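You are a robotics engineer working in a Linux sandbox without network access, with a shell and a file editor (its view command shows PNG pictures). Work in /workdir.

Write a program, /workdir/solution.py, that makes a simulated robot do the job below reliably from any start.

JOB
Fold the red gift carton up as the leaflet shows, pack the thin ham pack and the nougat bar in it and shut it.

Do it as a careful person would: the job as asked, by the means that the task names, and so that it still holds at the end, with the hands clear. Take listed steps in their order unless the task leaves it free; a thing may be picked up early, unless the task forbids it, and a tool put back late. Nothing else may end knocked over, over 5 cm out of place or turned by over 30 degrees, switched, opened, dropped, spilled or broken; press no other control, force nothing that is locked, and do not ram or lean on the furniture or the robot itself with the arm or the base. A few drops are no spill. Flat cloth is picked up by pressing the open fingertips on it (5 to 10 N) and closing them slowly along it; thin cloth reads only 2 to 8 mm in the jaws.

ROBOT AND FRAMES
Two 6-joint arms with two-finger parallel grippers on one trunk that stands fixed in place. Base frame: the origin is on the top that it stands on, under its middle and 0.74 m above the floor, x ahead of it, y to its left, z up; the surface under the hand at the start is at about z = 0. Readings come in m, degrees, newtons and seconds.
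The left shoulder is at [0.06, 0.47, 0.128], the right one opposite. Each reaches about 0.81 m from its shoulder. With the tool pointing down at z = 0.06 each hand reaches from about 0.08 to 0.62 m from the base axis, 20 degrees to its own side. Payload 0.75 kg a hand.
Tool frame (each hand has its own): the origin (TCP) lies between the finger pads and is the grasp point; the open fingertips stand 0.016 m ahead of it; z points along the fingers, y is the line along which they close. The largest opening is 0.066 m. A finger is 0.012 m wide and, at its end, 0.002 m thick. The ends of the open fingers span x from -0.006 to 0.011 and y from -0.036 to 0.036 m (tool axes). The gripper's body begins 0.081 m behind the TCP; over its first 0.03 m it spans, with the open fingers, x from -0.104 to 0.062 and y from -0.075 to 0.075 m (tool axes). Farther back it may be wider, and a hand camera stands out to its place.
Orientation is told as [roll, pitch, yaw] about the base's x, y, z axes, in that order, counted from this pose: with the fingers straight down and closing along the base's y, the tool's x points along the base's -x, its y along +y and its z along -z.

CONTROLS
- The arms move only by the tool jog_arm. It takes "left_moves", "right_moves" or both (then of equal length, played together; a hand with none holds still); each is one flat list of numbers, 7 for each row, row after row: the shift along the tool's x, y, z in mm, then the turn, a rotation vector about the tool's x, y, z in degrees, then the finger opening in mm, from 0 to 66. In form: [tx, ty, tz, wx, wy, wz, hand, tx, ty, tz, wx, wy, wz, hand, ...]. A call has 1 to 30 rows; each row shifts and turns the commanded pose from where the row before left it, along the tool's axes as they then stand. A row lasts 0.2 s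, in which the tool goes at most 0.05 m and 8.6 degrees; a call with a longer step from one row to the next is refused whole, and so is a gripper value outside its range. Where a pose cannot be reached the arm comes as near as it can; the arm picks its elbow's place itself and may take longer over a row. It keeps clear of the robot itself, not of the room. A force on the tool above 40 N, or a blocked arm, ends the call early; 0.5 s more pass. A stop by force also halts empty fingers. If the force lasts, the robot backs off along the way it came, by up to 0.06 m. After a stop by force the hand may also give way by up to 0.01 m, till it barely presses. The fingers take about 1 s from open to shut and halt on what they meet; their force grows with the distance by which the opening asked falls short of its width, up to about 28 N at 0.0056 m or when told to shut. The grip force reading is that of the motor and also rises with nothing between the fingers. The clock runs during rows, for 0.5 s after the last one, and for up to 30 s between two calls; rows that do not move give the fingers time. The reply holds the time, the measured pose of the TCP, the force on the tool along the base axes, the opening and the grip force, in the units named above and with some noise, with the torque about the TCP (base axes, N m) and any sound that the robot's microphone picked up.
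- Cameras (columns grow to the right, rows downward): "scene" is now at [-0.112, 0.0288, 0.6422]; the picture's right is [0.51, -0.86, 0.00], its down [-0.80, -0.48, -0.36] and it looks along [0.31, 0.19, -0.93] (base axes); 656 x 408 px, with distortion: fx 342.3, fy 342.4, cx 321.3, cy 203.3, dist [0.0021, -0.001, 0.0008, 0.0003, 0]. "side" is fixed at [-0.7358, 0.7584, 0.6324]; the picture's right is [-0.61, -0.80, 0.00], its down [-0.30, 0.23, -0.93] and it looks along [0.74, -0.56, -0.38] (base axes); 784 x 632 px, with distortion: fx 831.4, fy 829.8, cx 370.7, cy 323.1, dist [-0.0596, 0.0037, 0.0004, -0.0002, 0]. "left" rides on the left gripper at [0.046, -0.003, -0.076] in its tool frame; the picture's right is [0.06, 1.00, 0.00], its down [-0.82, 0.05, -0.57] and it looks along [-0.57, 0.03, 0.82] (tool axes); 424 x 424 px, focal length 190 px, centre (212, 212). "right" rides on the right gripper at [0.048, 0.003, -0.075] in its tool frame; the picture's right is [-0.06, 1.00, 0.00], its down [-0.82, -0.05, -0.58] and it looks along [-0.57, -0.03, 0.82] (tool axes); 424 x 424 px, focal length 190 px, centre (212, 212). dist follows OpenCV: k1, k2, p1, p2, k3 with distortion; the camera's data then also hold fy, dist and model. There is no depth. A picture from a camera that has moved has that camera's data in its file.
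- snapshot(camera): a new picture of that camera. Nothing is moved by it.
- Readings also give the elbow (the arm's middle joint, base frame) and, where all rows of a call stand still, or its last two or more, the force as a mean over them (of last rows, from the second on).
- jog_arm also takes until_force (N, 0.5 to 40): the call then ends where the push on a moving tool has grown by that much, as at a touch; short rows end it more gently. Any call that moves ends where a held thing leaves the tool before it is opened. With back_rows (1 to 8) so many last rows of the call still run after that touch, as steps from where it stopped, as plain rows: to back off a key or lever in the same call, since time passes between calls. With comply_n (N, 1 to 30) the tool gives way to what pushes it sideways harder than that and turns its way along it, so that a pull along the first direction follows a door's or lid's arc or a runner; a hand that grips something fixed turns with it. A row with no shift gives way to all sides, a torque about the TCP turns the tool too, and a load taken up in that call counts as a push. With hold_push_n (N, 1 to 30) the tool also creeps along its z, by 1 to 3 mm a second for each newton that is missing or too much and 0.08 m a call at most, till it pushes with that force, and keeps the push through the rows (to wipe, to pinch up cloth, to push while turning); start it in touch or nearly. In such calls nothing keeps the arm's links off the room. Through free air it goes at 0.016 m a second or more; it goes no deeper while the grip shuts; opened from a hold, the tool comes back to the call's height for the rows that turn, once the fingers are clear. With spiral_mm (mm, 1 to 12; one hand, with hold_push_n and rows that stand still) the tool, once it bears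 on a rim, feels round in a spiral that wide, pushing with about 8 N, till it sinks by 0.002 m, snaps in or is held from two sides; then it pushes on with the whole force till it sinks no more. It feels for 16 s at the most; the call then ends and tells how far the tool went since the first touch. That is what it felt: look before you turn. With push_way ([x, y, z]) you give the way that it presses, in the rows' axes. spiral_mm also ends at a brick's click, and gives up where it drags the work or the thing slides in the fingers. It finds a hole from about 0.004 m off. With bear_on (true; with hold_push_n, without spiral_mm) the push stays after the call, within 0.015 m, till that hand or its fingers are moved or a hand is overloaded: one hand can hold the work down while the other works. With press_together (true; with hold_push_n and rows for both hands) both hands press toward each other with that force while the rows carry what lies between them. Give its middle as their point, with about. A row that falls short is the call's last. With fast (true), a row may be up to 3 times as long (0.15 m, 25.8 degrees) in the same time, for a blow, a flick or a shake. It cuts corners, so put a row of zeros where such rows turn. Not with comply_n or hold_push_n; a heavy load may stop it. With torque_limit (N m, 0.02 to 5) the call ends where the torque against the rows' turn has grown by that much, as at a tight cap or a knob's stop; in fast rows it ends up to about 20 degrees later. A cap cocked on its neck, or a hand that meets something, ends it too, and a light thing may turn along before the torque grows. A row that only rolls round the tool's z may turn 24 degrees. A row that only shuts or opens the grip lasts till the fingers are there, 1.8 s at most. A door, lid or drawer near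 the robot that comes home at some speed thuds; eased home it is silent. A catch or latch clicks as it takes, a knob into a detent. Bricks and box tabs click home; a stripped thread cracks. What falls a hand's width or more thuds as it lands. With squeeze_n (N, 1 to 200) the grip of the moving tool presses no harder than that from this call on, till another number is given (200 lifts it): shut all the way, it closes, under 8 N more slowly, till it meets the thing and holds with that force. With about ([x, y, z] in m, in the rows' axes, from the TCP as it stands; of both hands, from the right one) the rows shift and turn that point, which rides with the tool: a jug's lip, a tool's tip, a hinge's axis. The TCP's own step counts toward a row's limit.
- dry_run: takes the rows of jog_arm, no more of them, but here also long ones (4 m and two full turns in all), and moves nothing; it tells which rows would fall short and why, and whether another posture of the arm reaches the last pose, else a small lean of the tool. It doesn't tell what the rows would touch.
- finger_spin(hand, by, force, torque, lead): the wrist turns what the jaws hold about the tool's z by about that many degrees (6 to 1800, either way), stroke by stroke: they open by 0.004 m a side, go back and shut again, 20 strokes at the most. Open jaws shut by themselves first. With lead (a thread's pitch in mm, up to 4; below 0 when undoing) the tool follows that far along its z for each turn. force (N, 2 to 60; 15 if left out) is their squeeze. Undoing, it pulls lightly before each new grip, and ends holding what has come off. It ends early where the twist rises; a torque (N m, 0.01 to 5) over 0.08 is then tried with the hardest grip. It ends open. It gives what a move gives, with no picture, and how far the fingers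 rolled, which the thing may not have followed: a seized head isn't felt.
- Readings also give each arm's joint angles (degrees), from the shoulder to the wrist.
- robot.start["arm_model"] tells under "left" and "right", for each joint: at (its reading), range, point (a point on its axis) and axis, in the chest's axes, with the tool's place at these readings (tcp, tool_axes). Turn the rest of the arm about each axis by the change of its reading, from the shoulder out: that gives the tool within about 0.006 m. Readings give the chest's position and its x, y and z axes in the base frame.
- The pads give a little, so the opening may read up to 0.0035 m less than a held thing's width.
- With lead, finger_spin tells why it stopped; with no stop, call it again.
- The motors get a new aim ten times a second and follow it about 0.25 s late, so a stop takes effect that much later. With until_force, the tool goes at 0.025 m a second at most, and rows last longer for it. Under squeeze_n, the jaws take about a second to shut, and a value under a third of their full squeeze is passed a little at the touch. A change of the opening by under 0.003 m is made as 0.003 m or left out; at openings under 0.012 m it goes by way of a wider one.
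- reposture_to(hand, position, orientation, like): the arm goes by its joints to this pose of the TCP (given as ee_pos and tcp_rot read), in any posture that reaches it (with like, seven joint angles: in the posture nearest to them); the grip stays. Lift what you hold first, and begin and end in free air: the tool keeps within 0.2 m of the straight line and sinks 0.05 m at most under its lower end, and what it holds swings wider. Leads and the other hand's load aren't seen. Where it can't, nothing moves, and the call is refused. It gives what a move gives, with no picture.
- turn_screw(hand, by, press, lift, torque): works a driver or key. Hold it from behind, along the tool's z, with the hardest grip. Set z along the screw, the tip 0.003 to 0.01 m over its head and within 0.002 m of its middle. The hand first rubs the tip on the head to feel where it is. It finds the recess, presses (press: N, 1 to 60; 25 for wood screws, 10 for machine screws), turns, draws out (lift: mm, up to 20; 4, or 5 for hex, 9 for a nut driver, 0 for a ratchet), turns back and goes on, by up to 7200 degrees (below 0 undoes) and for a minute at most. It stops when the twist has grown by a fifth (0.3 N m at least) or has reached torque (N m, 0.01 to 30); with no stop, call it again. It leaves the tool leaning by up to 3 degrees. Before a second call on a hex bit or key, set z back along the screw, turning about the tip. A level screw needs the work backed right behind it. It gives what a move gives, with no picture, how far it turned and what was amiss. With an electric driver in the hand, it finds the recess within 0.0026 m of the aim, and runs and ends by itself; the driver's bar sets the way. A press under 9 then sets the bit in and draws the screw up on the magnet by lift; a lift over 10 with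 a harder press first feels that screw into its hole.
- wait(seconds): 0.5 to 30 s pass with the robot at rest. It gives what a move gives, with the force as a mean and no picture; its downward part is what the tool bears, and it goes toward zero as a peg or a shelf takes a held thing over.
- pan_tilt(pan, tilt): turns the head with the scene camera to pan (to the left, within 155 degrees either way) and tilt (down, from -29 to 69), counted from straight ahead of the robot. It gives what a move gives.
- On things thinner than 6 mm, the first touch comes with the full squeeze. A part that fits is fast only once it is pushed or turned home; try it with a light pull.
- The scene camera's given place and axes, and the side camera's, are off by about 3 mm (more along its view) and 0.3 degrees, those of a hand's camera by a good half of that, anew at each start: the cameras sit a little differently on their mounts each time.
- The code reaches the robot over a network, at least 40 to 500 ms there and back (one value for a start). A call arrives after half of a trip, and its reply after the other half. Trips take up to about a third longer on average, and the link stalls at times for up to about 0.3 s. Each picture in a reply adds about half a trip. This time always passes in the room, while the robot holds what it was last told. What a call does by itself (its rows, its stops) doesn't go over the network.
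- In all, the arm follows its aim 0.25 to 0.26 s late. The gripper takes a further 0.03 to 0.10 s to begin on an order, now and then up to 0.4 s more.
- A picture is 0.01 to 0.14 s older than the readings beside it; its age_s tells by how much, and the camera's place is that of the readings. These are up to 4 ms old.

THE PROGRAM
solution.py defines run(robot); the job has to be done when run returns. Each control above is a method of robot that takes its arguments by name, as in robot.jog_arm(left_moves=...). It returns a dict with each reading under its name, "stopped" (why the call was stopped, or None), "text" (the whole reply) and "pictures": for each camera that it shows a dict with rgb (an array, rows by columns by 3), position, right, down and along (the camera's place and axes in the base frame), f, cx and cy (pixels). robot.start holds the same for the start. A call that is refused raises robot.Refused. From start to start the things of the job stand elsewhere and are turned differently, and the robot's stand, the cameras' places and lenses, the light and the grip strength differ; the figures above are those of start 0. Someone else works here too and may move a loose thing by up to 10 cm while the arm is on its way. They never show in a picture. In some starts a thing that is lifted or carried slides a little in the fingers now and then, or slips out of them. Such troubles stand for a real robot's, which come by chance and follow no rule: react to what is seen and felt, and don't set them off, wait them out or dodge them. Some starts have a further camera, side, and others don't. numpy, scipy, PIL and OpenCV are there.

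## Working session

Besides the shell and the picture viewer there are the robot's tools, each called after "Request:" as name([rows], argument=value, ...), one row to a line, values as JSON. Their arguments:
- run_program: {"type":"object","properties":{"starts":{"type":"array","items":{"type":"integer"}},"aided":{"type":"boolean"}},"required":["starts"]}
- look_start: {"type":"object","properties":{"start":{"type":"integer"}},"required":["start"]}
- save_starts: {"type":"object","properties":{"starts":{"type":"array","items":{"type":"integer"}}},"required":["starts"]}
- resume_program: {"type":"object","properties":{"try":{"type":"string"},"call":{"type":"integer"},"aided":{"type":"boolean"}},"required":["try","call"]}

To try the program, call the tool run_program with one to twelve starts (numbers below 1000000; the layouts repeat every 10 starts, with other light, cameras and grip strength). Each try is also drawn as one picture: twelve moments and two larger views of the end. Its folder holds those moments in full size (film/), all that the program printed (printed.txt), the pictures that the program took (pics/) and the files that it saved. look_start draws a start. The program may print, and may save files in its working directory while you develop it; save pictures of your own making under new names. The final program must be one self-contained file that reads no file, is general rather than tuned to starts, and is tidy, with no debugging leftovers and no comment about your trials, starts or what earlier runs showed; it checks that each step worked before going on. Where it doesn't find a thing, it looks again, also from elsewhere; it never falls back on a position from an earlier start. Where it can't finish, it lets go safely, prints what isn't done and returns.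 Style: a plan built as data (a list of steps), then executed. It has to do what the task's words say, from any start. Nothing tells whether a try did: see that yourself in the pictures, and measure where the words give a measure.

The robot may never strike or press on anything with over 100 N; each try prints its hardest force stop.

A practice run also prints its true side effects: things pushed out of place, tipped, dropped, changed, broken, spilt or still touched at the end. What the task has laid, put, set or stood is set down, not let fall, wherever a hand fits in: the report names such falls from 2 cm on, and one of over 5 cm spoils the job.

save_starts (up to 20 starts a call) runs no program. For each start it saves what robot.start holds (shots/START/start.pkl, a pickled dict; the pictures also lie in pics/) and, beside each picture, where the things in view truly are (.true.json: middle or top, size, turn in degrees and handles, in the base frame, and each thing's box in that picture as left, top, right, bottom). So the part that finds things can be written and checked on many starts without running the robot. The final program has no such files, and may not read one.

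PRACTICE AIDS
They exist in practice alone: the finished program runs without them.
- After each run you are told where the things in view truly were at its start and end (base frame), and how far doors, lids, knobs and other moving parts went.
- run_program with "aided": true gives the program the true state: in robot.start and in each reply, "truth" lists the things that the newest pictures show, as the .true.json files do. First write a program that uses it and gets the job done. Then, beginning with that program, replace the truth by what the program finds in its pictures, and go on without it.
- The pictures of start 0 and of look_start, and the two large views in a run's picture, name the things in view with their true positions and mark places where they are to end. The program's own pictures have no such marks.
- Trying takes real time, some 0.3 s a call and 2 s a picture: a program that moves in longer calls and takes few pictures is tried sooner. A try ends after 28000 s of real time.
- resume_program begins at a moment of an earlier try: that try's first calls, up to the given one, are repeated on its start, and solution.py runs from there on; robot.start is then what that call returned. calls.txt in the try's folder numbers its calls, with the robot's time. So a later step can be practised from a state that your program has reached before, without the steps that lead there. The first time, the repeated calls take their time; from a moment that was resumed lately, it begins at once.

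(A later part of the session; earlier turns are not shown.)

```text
truly, at the end (base frame, m): red gift carton middle [0.309, -0.013, 0.002], turned -85.0 degrees; thin ham pack middle [0.313, -0.016, 0.012], turned 94.0 degrees; red gift carton inside top [0.313, -0.013, 0.003], turned -85.0 degrees; nougat bar middle [0.313, -0.012, 0.028], turned 94.0 degrees; barrel lid middle [0.31, -0.505, 0.014], turned -90.0 degrees; red gift carton right wall top middle [0.316, -0.096, 0.054], turned to 93.4 degrees (shut 90.0, open 0.0); round nozzle middle [0.215, -0.537, 0.029], turned -90.0 degrees; red gift carton right outer wall middle [0.316, -0.099, 0.028], turned to 89.5 degrees (shut 90.0, open 0.0); red gift carton right front ear middle [0.29, -0.097, 0.027], turned to 89.3 degrees (shut 90.0, open 0.0); red gift carton right inner wall middle [0.315, -0.092, 0.028], turned to 85.8 degrees (shut 90.0, open 0.0); red gift carton right back ear middle [0.34, -0.094, 0.026], turned to 89.3 degrees (shut 90.0, open 0.0); red gift carton right lid wing middle [0.316, -0.086, 0.034], turned to 95.0 degrees (shut 90.0, open 0.0); red gift carton left wall top middle [0.302, 0.069, 0.054], turned to 93.8 degrees (shut 90.0, open 0.0); red gift carton left outer wall middle [0.302, 0.073, 0.028], turned to 89.5 degrees (shut 90.0, open 0.0); sealing ring middle [0.31, -0.59, 0.005], turned -90.0 degrees; red gift carton left back ear middle [0.327, 0.071, 0.026], turned to 89.3 degrees (shut 90.0, open 0.0)
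truly, parts that move: red gift carton left lid wing turns from 90 (shut) to 0 (open) degrees: 0 at the start, -0.1 to 166.2 on the way, 91.7 at the end; red gift carton lid turns from 90 (shut) to 0 (open) degrees: -0 at the start, -74.5 to 91.5 on the way, 91.5 at the end; red gift carton left back ear turns from 90 (shut) to 0 (open) degrees: 0 at the start, -3.8 to 153.8 on the way, 89.3 at the end; red gift carton back wall turns from 90 (shut) to 0 (open) degrees: -0 at the start, -0 to 91.5 on the way, 91.4 at the end; red gift carton tuck flap turns from 90 (shut) to 0 (open) degrees: -0 at the start, -4.6 to 113.6 on the way, 88 at the end; red gift carton right front ear turns from 90 (shut) to 0 (open) degrees: -0 at the start, -25.2 to 156.8 on the way, 89.3 at the end; red gift carton left outer wall turns from 90 (shut) to 0 (open) degrees: -0 at the start, -0.2 to 90.6 on the way, 89.5 at the end; red gift carton front wall turns from 90 (shut) to 0 (open) degrees: 0 at the start, 0 to 145.2 on the way, 89 at the end
The carton is folded, packed and shut.

start 146: the program ran to its end; ended at 1208 s after 467 calls; force stops 0; side effects: none; picture: runs/085_start146/film.png
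truly, at the start (base frame, m): red gift carton middle [0.283, 0.25, 0.002], turned -109.0 degrees; thin ham pack middle [0.204, 0.546, 0.009], turned -33.0 degrees; red gift carton inside top [0.287, 0.249, 0.003], turned -109.0 degrees; nougat bar middle [0.314, -0.084, 0.008], turned -78.0 degrees; red gift carton right inner wall middle [0.227, 0.088, 0.002], turned to -0.0 degrees (shut 90.0, open 0.0); red gift carton right wall top middle [0.237, 0.116, 0.002], turned to -0.0 degrees (shut 90.0, open 0.0); red gift carton right back ear middle [0.315, 0.133, 0.002], turned to 0.0 degrees (shut 90.0, open 0.0); red gift carton right outer wall middle [0.246, 0.144, 0.002], turned to -0.0 degrees (shut 90.0, open 0.0); red gift carton right lid wing middle [0.383, 0.117, 0.002], turned to 0.0 degrees (shut 90.0, open 0.0); red gift carton right front ear middle [0.185, 0.177, 0.002], turned to -0.0 degrees (shut 90.0, open 0.0); red gift carton back wall middle [0.349, 0.228, 0.002], turned to -0.0 degrees (shut 90.0, open 0.0); red gift carton lid middle [0.414, 0.205, 0.002], turned to -0.0 degrees (shut 90.0, open 0.0); red gift carton left inner wall middle [0.339, 0.412, 0.002], turned to -0.0 degrees (shut 90.0, open 0.0); red gift carton left wall top middle [0.329, 0.385, 0.002], turned to -0.0 degrees (shut 90.0, open 0.0); red gift carton left outer wall middle [0.32, 0.357, 0.002], turned to -0.0 degrees (shut 90.0, open 0.0); red gift carton tuck flap middle [0.475, 0.184, 0.002], turned to -0.0 degrees (shut 90.0, open 0.0)
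truly, at the end (base frame, m): red gift carton middle [0.304, -0.008, 0.002], turned -85.0 degrees; thin ham pack middle [0.307, -0.001, 0.012], turned -86.0 degrees; red gift carton inside top [0.308, -0.007, 0.003], turned -85.0 degrees; nougat bar middle [0.308, -0.009, 0.028], turned -85.0 degrees; barrel lid middle [0.31, -0.355, 0.014], turned -90.0 degrees; round nozzle middle [0.215, -0.388, 0.029], turned -90.0 degrees; sealing ring middle [0.31, -0.44, 0.005], turned -90.0 degrees; star nozzle middle [0.215, -0.453, 0.029], turned -90.0 degrees; nozzle block middle [0.215, -0.483, 0.027], turned -90.0 degrees; nozzle holder middle [0.312, -0.522, 0.016], turned -80.0 degrees; flat nozzle middle [0.215, -0.518, 0.029], turned -90.0 degrees; red gift carton right wall top middle [0.311, -0.09, 0.054], turned to 93.3 degrees (shut 90.0, open 0.0); red gift carton right outer wall middle [0.311, -0.093, 0.028], turned to 89.5 degrees (shut 90.0, open 0.0); red gift carton left wall top middle [0.297, 0.075, 0.054], turned to 93.7 degrees (shut 90.0, open 0.0); red gift carton right inner wall middle [0.31, -0.086, 0.028], turned to 85.9 degrees (shut 90.0, open 0.0); red gift carton right back ear middle [0.335, -0.088, 0.026], turned to 89.3 degrees (shut 90.0, open 0.0)
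truly, parts that move: red gift carton right inner wall turns from 90 (shut) to 0 (open) degrees: -0 at the start, -0.1 to 109.1 on the way, 85.9 at the end; red gift carton right wall top turns from 90 (shut) to 0 (open) degrees: -0 at the start, -0.1 to 94.9 on the way, 93.3 at the end; red gift carton right back ear turns from 90 (shut) to 0 (open) degrees: 0 at the start, -1.1 to 156.2 on the way, 89.3 at the end; red gift carton right outer wall turns from 90 (shut) to 0 (open) degrees: -0 at the start, -0 to 90.5 on the way, 89.5 at the end; red gift carton right lid wing turns from 90 (shut) to 0 (open) degrees: 0 at the start, -0.1 to 161.9 on the way, 94.6 at the end; red gift carton right front ear turns from 90 (shut) to 0 (open) degrees: -0 at the start, -20.3 to 158.2 on the way, 89.3 at the end; red gift carton back wall turns from 90 (shut) to 0 (open) degrees: -0 at the start, -0 to 91.5 on the way, 91.4 at the end; red gift carton lid turns from 90 (shut) to 0 (open) degrees: -0 at the start, -75.8 to 91.5 on the way, 91.5 at the end
The carton is folded, packed and shut.

start 147: the program ran to its end; ended at 1237 s after 498 calls; force stops 0; side effects: none; picture: runs/085_start147/film.png
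truly, at the start (base frame, m): red gift carton middle [0.333, 0.192, 0.002], turned -67.0 degrees; thin ham pack middle [0.123, 0.2, 0.009], turned -159.0 degrees; red gift carton inside top [0.336, 0.194, 0.003], turned -67.0 degrees; nougat bar middle [0.215, -0.08, 0.008], turned 19.0 degrees; red gift carton right front ear middle [0.31, 0.072, 0.002], turned to -0.0 degrees (shut 90.0, open 0.0); red gift carton right inner wall middle [0.4, 0.035, 0.002], turned to -0.0 degrees (shut 90.0, open 0.0); red gift carton right wall top middle [0.389, 0.061, 0.002], turned to -0.0 degrees (shut 90.0, open 0.0); red gift carton right outer wall middle [0.377, 0.089, 0.002], turned to -0.0 degrees (shut 90.0, open 0.0); red gift carton front wall middle [0.269, 0.164, 0.002], turned to 0.0 degrees (shut 90.0, open 0.0); red gift carton left inner wall middle [0.265, 0.349, 0.002], turned to -0.0 degrees (shut 90.0, open 0.0); red gift carton left wall top middle [0.276, 0.323, 0.002], turned to -0.0 degrees (shut 90.0, open 0.0); red gift carton left outer wall middle [0.288, 0.295, 0.002], turned to -0.0 degrees (shut 90.0, open 0.0); red gift carton left back ear middle [0.356, 0.312, 0.002], turned to 0.0 degrees (shut 90.0, open 0.0); red gift carton right back ear middle [0.435, 0.126, 0.002], turned to 0.0 degrees (shut 90.0, open 0.0); red gift carton left front ear middle [0.23, 0.258, 0.002], turned to -0.0 degrees (shut 90.0, open 0.0); red gift carton left lid wing middle [0.423, 0.332, 0.002], turned to 0.0 degrees (shut 90.0, open 0.0)
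truly, at the end (base frame, m): red gift carton middle [0.303, -0.014, 0.002], turned -87.0 degrees; thin ham pack middle [0.306, -0.009, 0.012], turned -87.0 degrees; red gift carton inside top [0.307, -0.013, 0.003], turned -87.0 degrees; nougat bar middle [0.305, -0.014, 0.028], turned 92.0 degrees; barrel lid middle [0.31, -0.405, 0.014], turned -90.0 degrees; round nozzle middle [0.215, -0.438, 0.029], turned -90.0 degrees; sealing ring middle [0.31, -0.49, 0.005], turned -90.0 degrees; star nozzle middle [0.215, -0.503, 0.029], turned -90.0 degrees; red gift carton right wall top middle [0.307, -0.096, 0.054], turned to 93.2 degrees (shut 90.0, open 0.0); nozzle block middle [0.215, -0.533, 0.027], turned -90.0 degrees; red gift carton right outer wall middle [0.307, -0.1, 0.028], turned to 89.5 degrees (shut 90.0, open 0.0); nozzle holder middle [0.312, -0.572, 0.016], turned -80.0 degrees; red gift carton right back ear middle [0.331, -0.095, 0.026], turned to 89.3 degrees (shut 90.0, open 0.0); red gift carton right front ear middle [0.282, -0.097, 0.027], turned to 89.3 degrees (shut 90.0, open 0.0); red gift carton right inner wall middle [0.307, -0.092, 0.028], turned to 86.0 degrees (shut 90.0, open 0.0); red gift carton right lid wing middle [0.308, -0.088, 0.034], turned to 89.6 degrees (shut 90.0, open 0.0)
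truly, parts that move: red gift carton right front ear turns from 90 (shut) to 0 (open) degrees: -0 at the start, -23.5 to 158.8 on the way, 89.3 at the end; red gift carton right inner wall turns from 90 (shut) to 0 (open) degrees: -0 at the start, -0 to 109.5 on the way, 86 at the end; red gift carton right wall top turns from 90 (shut) to 0 (open) degrees: -0 at the start, -0.1 to 95.2 on the way, 93.2 at the end; red gift carton right outer wall turns from 90 (shut) to 0 (open) degrees: -0 at the start, -0 to 90.5 on the way, 89.5 at the end; red gift carton front wall turns from 90 (shut) to 0 (open) degrees: 0 at the start, 0 to 144.6 on the way, 89 at the end; red gift carton left inner wall turns from 90 (shut) to 0 (open) degrees: -0 at the start, -0 to 108.1 on the way, 85.8 at the end; red gift carton left wall top turns from 90 (shut) to 0 (open) degrees: -0 at the start, -0 to 99.1 on the way, 93.4 at the end; red gift carton left outer wall turns from 90 (shut) to 0 (open) degrees: -0 at the start, -0.2 to 90.5 on the way, 89.5 at the end
Attempt 1 to pack the nougat failed: a move ended early (stopped in row 24 (right hand): the held thing left the tool).
The carton is folded, packed and shut.

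start 148: the program ran to its end; ended at 1145 s after 489 calls; force stops 0; side effects: none; picture: runs/085_start148/film.png
truly, at the start (base frame, m): red gift carton middle [0.207, 0.173, 0.002], turned -80.0 degrees; thin ham pack middle [0.275, 0.417, 0.009], turned -148.0 degrees; red gift carton inside top [0.211, 0.174, 0.003], turned -80.0 degrees; nougat bar middle [0.198, -0.099, 0.008], turned 151.0 degrees; red gift carton right inner wall middle [0.238, 0.004, 0.002], turned to -0.0 degrees (shut 90.0, open 0.0); red gift carton right wall top middle [0.233, 0.033, 0.002], turned to -0.0 degrees (shut 90.0, open 0.0); red gift carton right back ear middle [0.293, 0.086, 0.002], turned to 0.0 degrees (shut 90.0, open 0.0); red gift carton right outer wall middle [0.228, 0.062, 0.002], turned to -0.0 degrees (shut 90.0, open 0.0); red gift carton right lid wing middle [0.36, 0.106, 0.002], turned to 0.0 degrees (shut 90.0, open 0.0); red gift carton right front ear middle [0.158, 0.062, 0.002], turned to -0.0 degrees (shut 90.0, open 0.0); red gift carton back wall middle [0.276, 0.186, 0.002], turned to -0.0 degrees (shut 90.0, open 0.0); red gift carton lid middle [0.344, 0.198, 0.002], turned to -0.0 degrees (shut 90.0, open 0.0); red gift carton front wall middle [0.139, 0.161, 0.002], turned to 0.0 degrees (shut 90.0, open 0.0); red gift carton tuck flap middle [0.407, 0.209, 0.002], turned to -0.0 degrees (shut 90.0, open 0.0); red gift carton left lid wing middle [0.327, 0.289, 0.002], turned to 0.0 degrees (shut 90.0, open 0.0); red gift carton left inner wall middle [0.177, 0.342, 0.002], turned to -0.0 degrees (shut 90.0, open 0.0)
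truly, at the end (base frame, m): red gift carton middle [0.306, -0.017, 0.002], turned -88.0 degrees; thin ham pack middle [0.31, -0.02, 0.012], turned 92.0 degrees; red gift carton inside top [0.31, -0.016, 0.003], turned -88.0 degrees; nougat bar middle [0.31, -0.014, 0.028], turned 92.0 degrees; barrel lid middle [0.31, -0.505, 0.014], turned -90.0 degrees; round nozzle middle [0.215, -0.538, 0.029], turned -90.0 degrees; red gift carton right wall top middle [0.309, -0.099, 0.054], turned to 94.1 degrees (shut 90.0, open 0.0); red gift carton right outer wall middle [0.309, -0.102, 0.028], turned to 89.5 degrees (shut 90.0, open 0.0); red gift carton right front ear middle [0.284, -0.1, 0.027], turned to 89.3 degrees (shut 90.0, open 0.0); red gift carton right back ear middle [0.334, -0.098, 0.026], turned to 89.3 degrees (shut 90.0, open 0.0); red gift carton right inner wall middle [0.309, -0.095, 0.028], turned to 85.1 degrees (shut 90.0, open 0.0); red gift carton right lid wing middle [0.31, -0.09, 0.034], turned to 94.3 degrees (shut 90.0, open 0.0); red gift carton left wall top middle [0.303, 0.066, 0.054], turned to 94.0 degrees (shut 90.0, open 0.0); sealing ring middle [0.31, -0.59, 0.005], turned -90.0 degrees; red gift carton left outer wall middle [0.303, 0.069, 0.028], turned to 89.5 degrees (shut 90.0, open 0.0); star nozzle middle [0.215, -0.603, 0.029], turned -90.0 degrees
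truly, parts that move: red gift carton right inner wall turns from 90 (shut) to 0 (open) degrees: -0 at the start, -1.3 to 109.4 on the way, 85.1 at the end; red gift carton right wall top turns from 90 (shut) to 0 (open) degrees: -0 at the start, -0.6 to 95 on the way, 94.1 at the end; red gift carton right back ear turns from 90 (shut) to 0 (open) degrees: 0 at the start, -1.1 to 157.6 on the way, 89.3 at the end; red gift carton right outer wall turns from 90 (shut) to 0 (open) degrees: -0 at the start, -0 to 90.5 on the way, 89.5 at the end; red gift carton right lid wing turns from 90 (shut) to 0 (open) degrees: 0 at the start, 0 to 161.4 on the way, 94.3 at the end; red gift carton right front ear turns from 90 (shut) to 0 (open) degrees: -0 at the start, -18 to 157.7 on the way, 89.3 at the end; red gift carton back wall turns from 90 (shut) to 0 (open) degrees: -0 at the start, -0 to 91.5 on the way, 91.4 at the end; red gift carton lid turns from 90 (shut) to 0 (open) degrees: -0 at the start, -69.8 to 91.5 on the way, 91.5 at the end
Attempt 1 to lift the right end flap failed: the right wall top stands at -0 degrees.
The carton is folded, packed and shut.

start 149: the program ran to its end; ended at 1276 s after 506 calls; force stops 0; side effects: none; picture: runs/085_start149/film.png
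truly, at the start (base frame, m): red gift carton middle [0.306, 0.181, 0.002], turned 121.0 degrees; thin ham pack middle [0.32, 0.498, 0.009], turned 95.0 degrees; red gift carton inside top [0.302, 0.179, 0.003], turned 121.0 degrees; nougat bar middle [0.31, -0.115, 0.008], turned -114.0 degrees; sealing ring middle [0.31, -0.49, 0.005], turned -90.0 degrees; barrel lid middle [0.31, -0.405, 0.014], turned -90.0 degrees; nozzle holder middle [0.312, -0.572, 0.016], turned -80.0 degrees; star nozzle middle [0.215, -0.502, 0.029], turned -90.0 degrees; round nozzle middle [0.215, -0.437, 0.029], turned -90.0 degrees; nozzle block middle [0.215, -0.532, 0.027], turned -90.0 degrees; flat nozzle middle [0.215, -0.567, 0.029], turned -90.0 degrees; red gift carton right front ear middle [0.313, 0.302, 0.002], turned to -0.0 degrees (shut 90.0, open 0.0); red gift carton right inner wall middle [0.218, 0.328, 0.002], turned to -0.0 degrees (shut 90.0, open 0.0); red gift carton right wall top middle [0.233, 0.303, 0.002], turned to -0.0 degrees (shut 90.0, open 0.0); red gift carton right outer wall middle [0.248, 0.277, 0.002], turned to -0.0 degrees (shut 90.0, open 0.0); red gift carton front wall middle [0.366, 0.216, 0.002], turned to 0.0 degrees (shut 90.0, open 0.0)
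truly, at the end (base frame, m): red gift carton middle [0.299, -0.019, 0.002], turned -87.0 degrees; thin ham pack middle [0.301, -0.012, 0.012], turned -87.0 degrees; red gift carton inside top [0.303, -0.019, 0.003], turned -87.0 degrees; nougat bar middle [0.303, -0.02, 0.028], turned -87.0 degrees; barrel lid middle [0.31, -0.405, 0.014], turned -90.0 degrees; round nozzle middle [0.215, -0.437, 0.029], turned -90.0 degrees; sealing ring middle [0.31, -0.49, 0.005], turned -90.0 degrees; star nozzle middle [0.215, -0.502, 0.029], turned -90.0 degrees; red gift carton right wall top middle [0.304, -0.102, 0.054], turned to 93.9 degrees (shut 90.0, open 0.0); red gift carton right outer wall middle [0.304, -0.105, 0.028], turned to 89.5 degrees (shut 90.0, open 0.0); nozzle block middle [0.215, -0.532, 0.027], turned -90.0 degrees; red gift carton right back ear middle [0.328, -0.101, 0.026], turned to 89.3 degrees (shut 90.0, open 0.0); red gift carton right front ear middle [0.278, -0.103, 0.027], turned to 89.3 degrees (shut 90.0, open 0.0); red gift carton right inner wall middle [0.304, -0.098, 0.028], turned to 85.3 degrees (shut 90.0, open 0.0); red gift carton right lid wing middle [0.305, -0.093, 0.034], turned to 92.5 degrees (shut 90.0, open 0.0); nozzle holder middle [0.312, -0.572, 0.016], turned -80.0 degrees
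truly, parts that move: red gift carton right front ear turns from 90 (shut) to 0 (open) degrees: -0 at the start, -23.8 to 158.2 on the way, 89.3 at the end; red gift carton right inner wall turns from 90 (shut) to 0 (open) degrees: -0 at the start, -0 to 109.4 on the way, 85.3 at the end; red gift carton right wall top turns from 90 (shut) to 0 (open) degrees: -0 at the start, -0.1 to 95.3 on the way, 93.9 at the end; red gift carton right outer wall turns from 90 (shut) to 0 (open) degrees: -0 at the start, -0 to 90.5 on the way, 89.5 at the end; red gift carton front wall turns from 90 (shut) to 0 (open) degrees: 0 at the start, 0 to 144.7 on the way, 89 at the end; red gift carton right back ear turns from 90 (shut) to 0 (open) degrees: 0 at the start, -1.1 to 158 on the way, 89.3 at the end; red gift carton back wall turns from 90 (shut) to 0 (open) degrees: -0 at the start, -0 to 91.5 on the way, 91.4 at the end; red gift carton right lid wing turns from 90 (shut) to 0 (open) degrees: 0 at the start, -0.1 to 158.6 on the way, 92.5 at the end
Attempt 1 to slide the blank between the arms failed: a move ended early (out of reach).
The carton is folded, packed and shut.

start 150: the program ran to its end; ended at 1112 s after 500 calls; force stops 0; side effects: none; picture: runs/085_start150/film.png
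truly, at the start (base frame, m): red gift carton middle [0.316, 0.006, 0.002], turned -80.0 degrees; thin ham pack middle [0.217, 0.285, 0.009], turned -9.0 degrees; red gift carton inside top [0.32, 0.006, 0.003], turned -80.0 degrees; nougat bar middle [0.104, -0.055, 0.008], turned 67.0 degrees; red gift carton right outer wall middle [0.336, -0.105, 0.002], turned to -0.0 degrees (shut 90.0, open 0.0); red gift carton right back ear middle [0.401, -0.082, 0.002], turned to 0.0 degrees (shut 90.0, open 0.0); red gift carton right wall top middle [0.341, -0.135, 0.002], turned to -0.0 degrees (shut 90.0, open 0.0); red gift carton back wall middle [0.385, 0.018, 0.002], turned to -0.0 degrees (shut 90.0, open 0.0); red gift carton right front ear middle [0.267, -0.106, 0.002], turned to -0.0 degrees (shut 90.0, open 0.0); red gift carton right inner wall middle [0.346, -0.163, 0.002], turned to -0.0 degrees (shut 90.0, open 0.0); red gift carton front wall middle [0.247, -0.007, 0.002], turned to 0.0 degrees (shut 90.0, open 0.0); red gift carton right lid wing middle [0.469, -0.062, 0.002], turned to 0.0 degrees (shut 90.0, open 0.0); red gift carton lid middle [0.452, 0.03, 0.002], turned to -0.0 degrees (shut 90.0, open 0.0); red gift carton left back ear middle [0.365, 0.117, 0.002], turned to 0.0 degrees (shut 90.0, open 0.0); red gift carton left outer wall middle [0.296, 0.116, 0.002], turned to -0.0 degrees (shut 90.0, open 0.0); red gift carton left front ear middle [0.231, 0.093, 0.002], turned to -0.0 degrees (shut 90.0, open 0.0)
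truly, at the end (base frame, m): red gift carton middle [0.311, -0.011, 0.002], turned -87.0 degrees; thin ham pack middle [0.314, -0.008, 0.012], turned -88.0 degrees; red gift carton inside top [0.315, -0.011, 0.003], turned -87.0 degrees; nougat bar middle [0.313, -0.012, 0.028], turned 93.0 degrees; barrel lid middle [0.31, -0.455, 0.014], turned -90.0 degrees; round nozzle middle [0.215, -0.488, 0.029], turned -90.0 degrees; sealing ring middle [0.31, -0.54, 0.005], turned -90.0 degrees; red gift carton right wall top middle [0.315, -0.094, 0.054], turned to 93.2 degrees (shut 90.0, open 0.0); star nozzle middle [0.215, -0.553, 0.029], turned -90.0 degrees; red gift carton right outer wall middle [0.315, -0.097, 0.028], turned to 89.5 degrees (shut 90.0, open 0.0); red gift carton right front ear middle [0.29, -0.095, 0.027], turned to 89.3 degrees (shut 90.0, open 0.0); red gift carton right back ear middle [0.339, -0.093, 0.026], turned to 89.3 degrees (shut 90.0, open 0.0); red gift carton right inner wall middle [0.315, -0.09, 0.028], turned to 86.1 degrees (shut 90.0, open 0.0); red gift carton left wall top middle [0.306, 0.071, 0.054], turned to 93.9 degrees (shut 90.0, open 0.0); red gift carton right lid wing middle [0.316, -0.085, 0.034], turned to 93.3 degrees (shut 90.0, open 0.0); red gift carton left outer wall middle [0.306, 0.075, 0.028], turned to 89.5 degrees (shut 90.0, open 0.0)
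truly, parts that move: red gift carton right outer wall turns from 90 (shut) to 0 (open) degrees: -0 at the start, -0 to 90.5 on the way, 89.5 at the end; red gift carton right back ear turns from 90 (shut) to 0 (open) degrees: 0 at the start, -1.1 to 154.6 on the way, 89.3 at the end; red gift carton right wall top turns from 90 (shut) to 0 (open) degrees: -0 at the start, -0.1 to 95.2 on the way, 93.2 at the end; red gift carton back wall turns from 90 (shut) to 0 (open) degrees: -0 at the start, -0 to 91.5 on the way, 91.4 at the end; red gift carton right front ear turns from 90 (shut) to 0 (open) degrees: -0 at the start, -20.4 to 157.2 on the way, 89.3 at the end; red gift carton right inner wall turns from 90 (shut) to 0 (open) degrees: -0 at the start, -0 to 109.1 on the way, 86.1 at the end; red gift carton front wall turns from 90 (shut) to 0 (open) degrees: 0 at the start, 0 to 143.5 on the way, 89 at the end; red gift carton right lid wing turns from 90 (shut) to 0 (open) degrees: 0 at the start, -0.1 to 160.5 on the way, 93.3 at the end
Attempt 1 to pack the nougat failed: the nougat bar isn't where it was.
The carton is folded, packed and shut.

start 151: the program ran to its end; ended at 1285 s after 542 calls; force stops 0; side effects: none; picture: runs/085_start151/film.png
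truly, at the start (base frame, m): red gift carton middle [0.255, 0.159, 0.002], turned -147.0 degrees; thin ham pack middle [0.17, 0.354, 0.009], turned -167.0 degrees; red gift carton inside top [0.257, 0.156, 0.003], turned -147.0 degrees; nougat bar middle [0.089, -0.177, 0.008], turned 37.0 degrees; barrel lid middle [0.31, -0.405, 0.014], turned -90.0 degrees; sealing ring middle [0.31, -0.49, 0.005], turned -90.0 degrees; nozzle holder middle [0.312, -0.572, 0.016], turned -80.0 degrees; round nozzle middle [0.215, -0.437, 0.029], turned -90.0 degrees; star nozzle middle [0.215, -0.502, 0.029], turned -90.0 degrees; nozzle block middle [0.215, -0.532, 0.027], turned -90.0 degrees; flat nozzle middle [0.215, -0.567, 0.029], turned -90.0 degrees; red gift carton left front ear middle [0.301, 0.271, 0.002], turned to -0.0 degrees (shut 90.0, open 0.0); red gift carton left wall top middle [0.374, 0.237, 0.002], turned to -0.0 degrees (shut 90.0, open 0.0); red gift carton left outer wall middle [0.349, 0.221, 0.002], turned to -0.0 degrees (shut 90.0, open 0.0); red gift carton front wall middle [0.216, 0.217, 0.002], turned to 0.0 degrees (shut 90.0, open 0.0); red gift carton left inner wall middle [0.398, 0.253, 0.002], turned to -0.0 degrees (shut 90.0, open 0.0)
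truly, at the end (base frame, m): red gift carton middle [0.306, -0.009, 0.002], turned -86.0 degrees; thin ham pack middle [0.309, -0.003, 0.012], turned -85.0 degrees; red gift carton inside top [0.31, -0.009, 0.003], turned -86.0 degrees; nougat bar middle [0.31, -0.008, 0.028], turned 93.0 degrees; barrel lid middle [0.31, -0.405, 0.014], turned -90.0 degrees; round nozzle middle [0.215, -0.437, 0.029], turned -90.0 degrees; sealing ring middle [0.31, -0.49, 0.005], turned -90.0 degrees; star nozzle middle [0.215, -0.502, 0.029], turned -90.0 degrees; nozzle block middle [0.215, -0.532, 0.027], turned -90.0 degrees; red gift carton right wall top middle [0.311, -0.092, 0.054], turned to 93.7 degrees (shut 90.0, open 0.0); nozzle holder middle [0.312, -0.572, 0.016], turned -80.0 degrees; red gift carton right outer wall middle [0.311, -0.095, 0.028], turned to 89.5 degrees (shut 90.0, open 0.0); flat nozzle middle [0.215, -0.567, 0.029], turned -90.0 degrees; red gift carton right front ear middle [0.286, -0.093, 0.027], turned to 89.3 degrees (shut 90.0, open 0.0); red gift carton right inner wall middle [0.311, -0.088, 0.028], turned to 85.5 degrees (shut 90.0, open 0.0); red gift carton right back ear middle [0.335, -0.09, 0.026], turned to 89.3 degrees (shut 90.0, open 0.0)
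truly, parts that move: red gift carton left front ear turns from 90 (shut) to 0 (open) degrees: -0 at the start, -19.9 to 157.6 on the way, 89.3 at the end; red gift carton left wall top turns from 90 (shut) to 0 (open) degrees: -0 at the start, -0.1 to 99.2 on the way, 94.1 at the end; red gift carton left outer wall turns from 90 (shut) to 0 (open) degrees: -0 at the start, -0.1 to 90.6 on the way, 89.5 at the end; red gift carton front wall turns from 90 (shut) to 0 (open) degrees: 0 at the start, 0 to 143.3 on the way, 89 at the end; red gift carton left inner wall turns from 90 (shut) to 0 (open) degrees: -0 at the start, -0 to 108.7 on the way, 85.1 at the end; red gift carton left back ear turns from 90 (shut) to 0 (open) degrees: 0 at the start, -4.6 to 156.7 on the way, 89.3 at the end; red gift carton right front ear turns from 90 (shut) to 0 (open) degrees: -0 at the start, -19.9 to 155.3 on the way, 89.3 at the end; red gift carton right outer wall turns from 90 (shut) to 0 (open) degrees: -0 at the start, -0 to 90.5 on the way, 89.5 at the end
Attempt 1 to pack the ham failed: a move ended early (stopped in row 8 (left hand): the held thing left the tool).
Attempt 1 to pack the nougat failed: a move ended early (stopped in row 1 (right hand): the held thing left the tool).
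The carton is folded, packed and shut.
```

View /workdir/runs/085_start151/film.png

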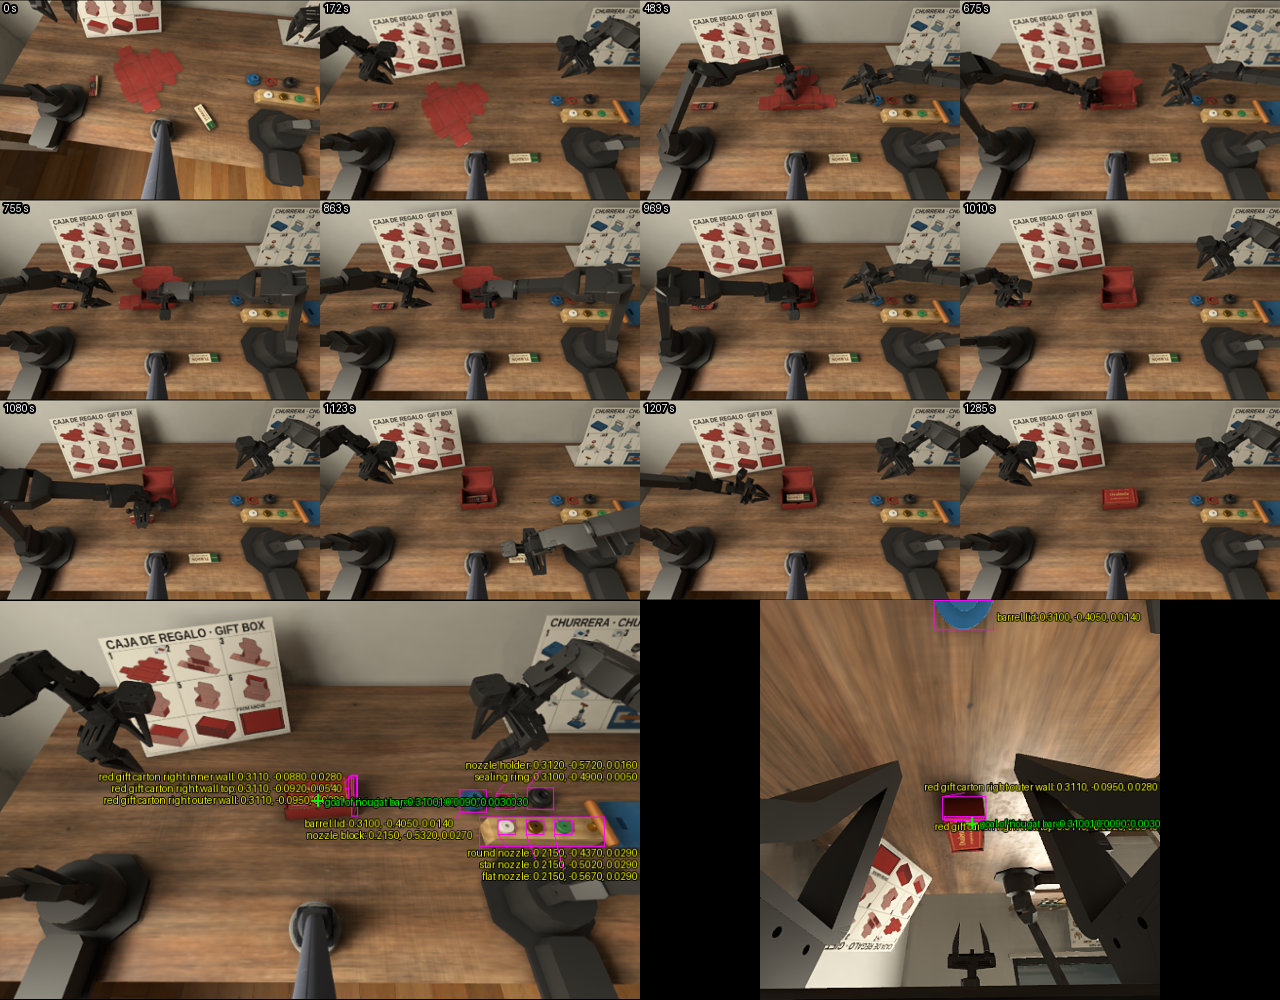

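View /workdir/runs/085_start140/film.png

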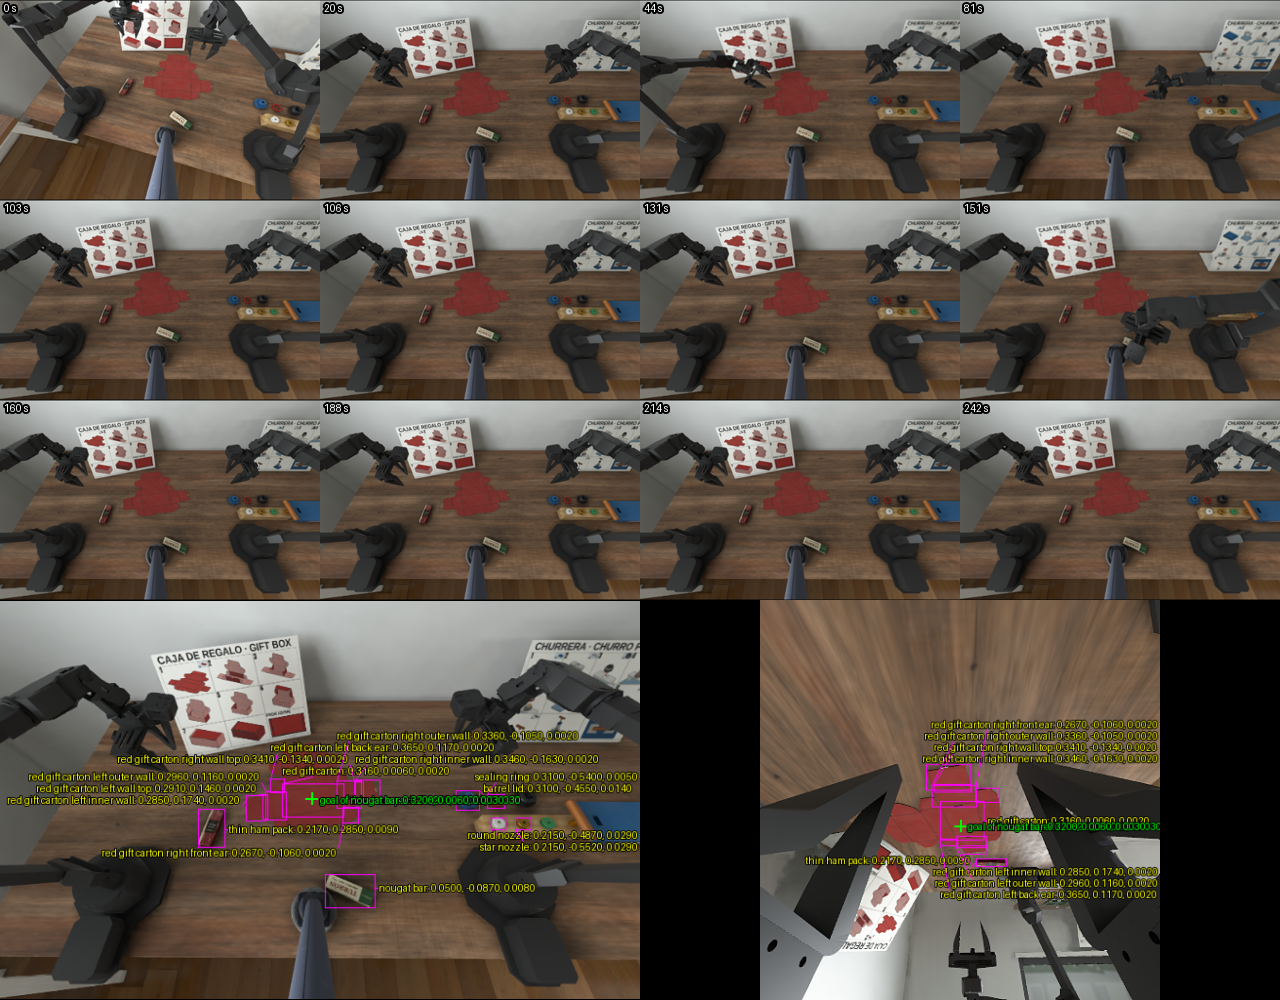

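```bash
cd /workdir; ls runs/085_start140; tail -62 runs/085_start140/calls.txt | cut -c1-200
```

```text
calls.txt
film
film.png
pics
printed.txt
solution.py
59 130.8 s reposture_to
60 130.8 s snapshot
61 131.0 s snapshot
62 132.3 s snapshot
63 138.9 s jog_arm
64 139.0 s snapshot
65 143.1 s jog_arm
66 143.9 s reposture_to
67 144.7 s reposture_to
68 146.0 s jog_arm
69 147.0 s jog_arm
70 147.8 s reposture_to
71 149.1 s jog_arm
72 150.7 s jog_arm
73 157.3 s jog_arm
74 158.1 s jog_arm
75 158.8 s reposture_to
76 158.9 s snapshot
77 159.1 s snapshot
78 160.5 s snapshot
79 167.2 s jog_arm
80 167.2 s snapshot
81 171.3 s jog_arm
82 172.1 s reposture_to
83 172.9 s reposture_to
84 174.3 s jog_arm
85 175.2 s jog_arm
86 176.0 s reposture_to
87 177.4 s jog_arm
88 178.9 s jog_arm
89 185.5 s jog_arm
90 186.3 s reposture_to
91 186.6 s snapshot
92 186.8 s snapshot
93 188.1 s snapshot
94 194.8 s jog_arm
95 194.8 s snapshot
96 199.0 s jog_arm
97 199.8 s reposture_to
98 200.5 s reposture_to
99 201.9 s jog_arm
100 202.9 s jog_arm
101 203.7 s reposture_to
102 205.1 s jog_arm
103 206.7 s jog_arm
104 213.3 s jog_arm
105 214.1 s reposture_to
106 214.1 s snapshot
107 214.3 s snapshot
108 215.8 s snapshot
109 222.5 s jog_arm
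110 222.5 s snapshot
111 226.7 s jog_arm
112 227.4 s reposture_to
113 228.2 s reposture_to
114 229.6 s jog_arm
115 230.8 s jog_arm
116 231.6 s reposture_to
117 232.9 s jog_arm
118 234.5 s jog_arm
119 241.1 s jog_arm
120 241.9 s reposture_to
```

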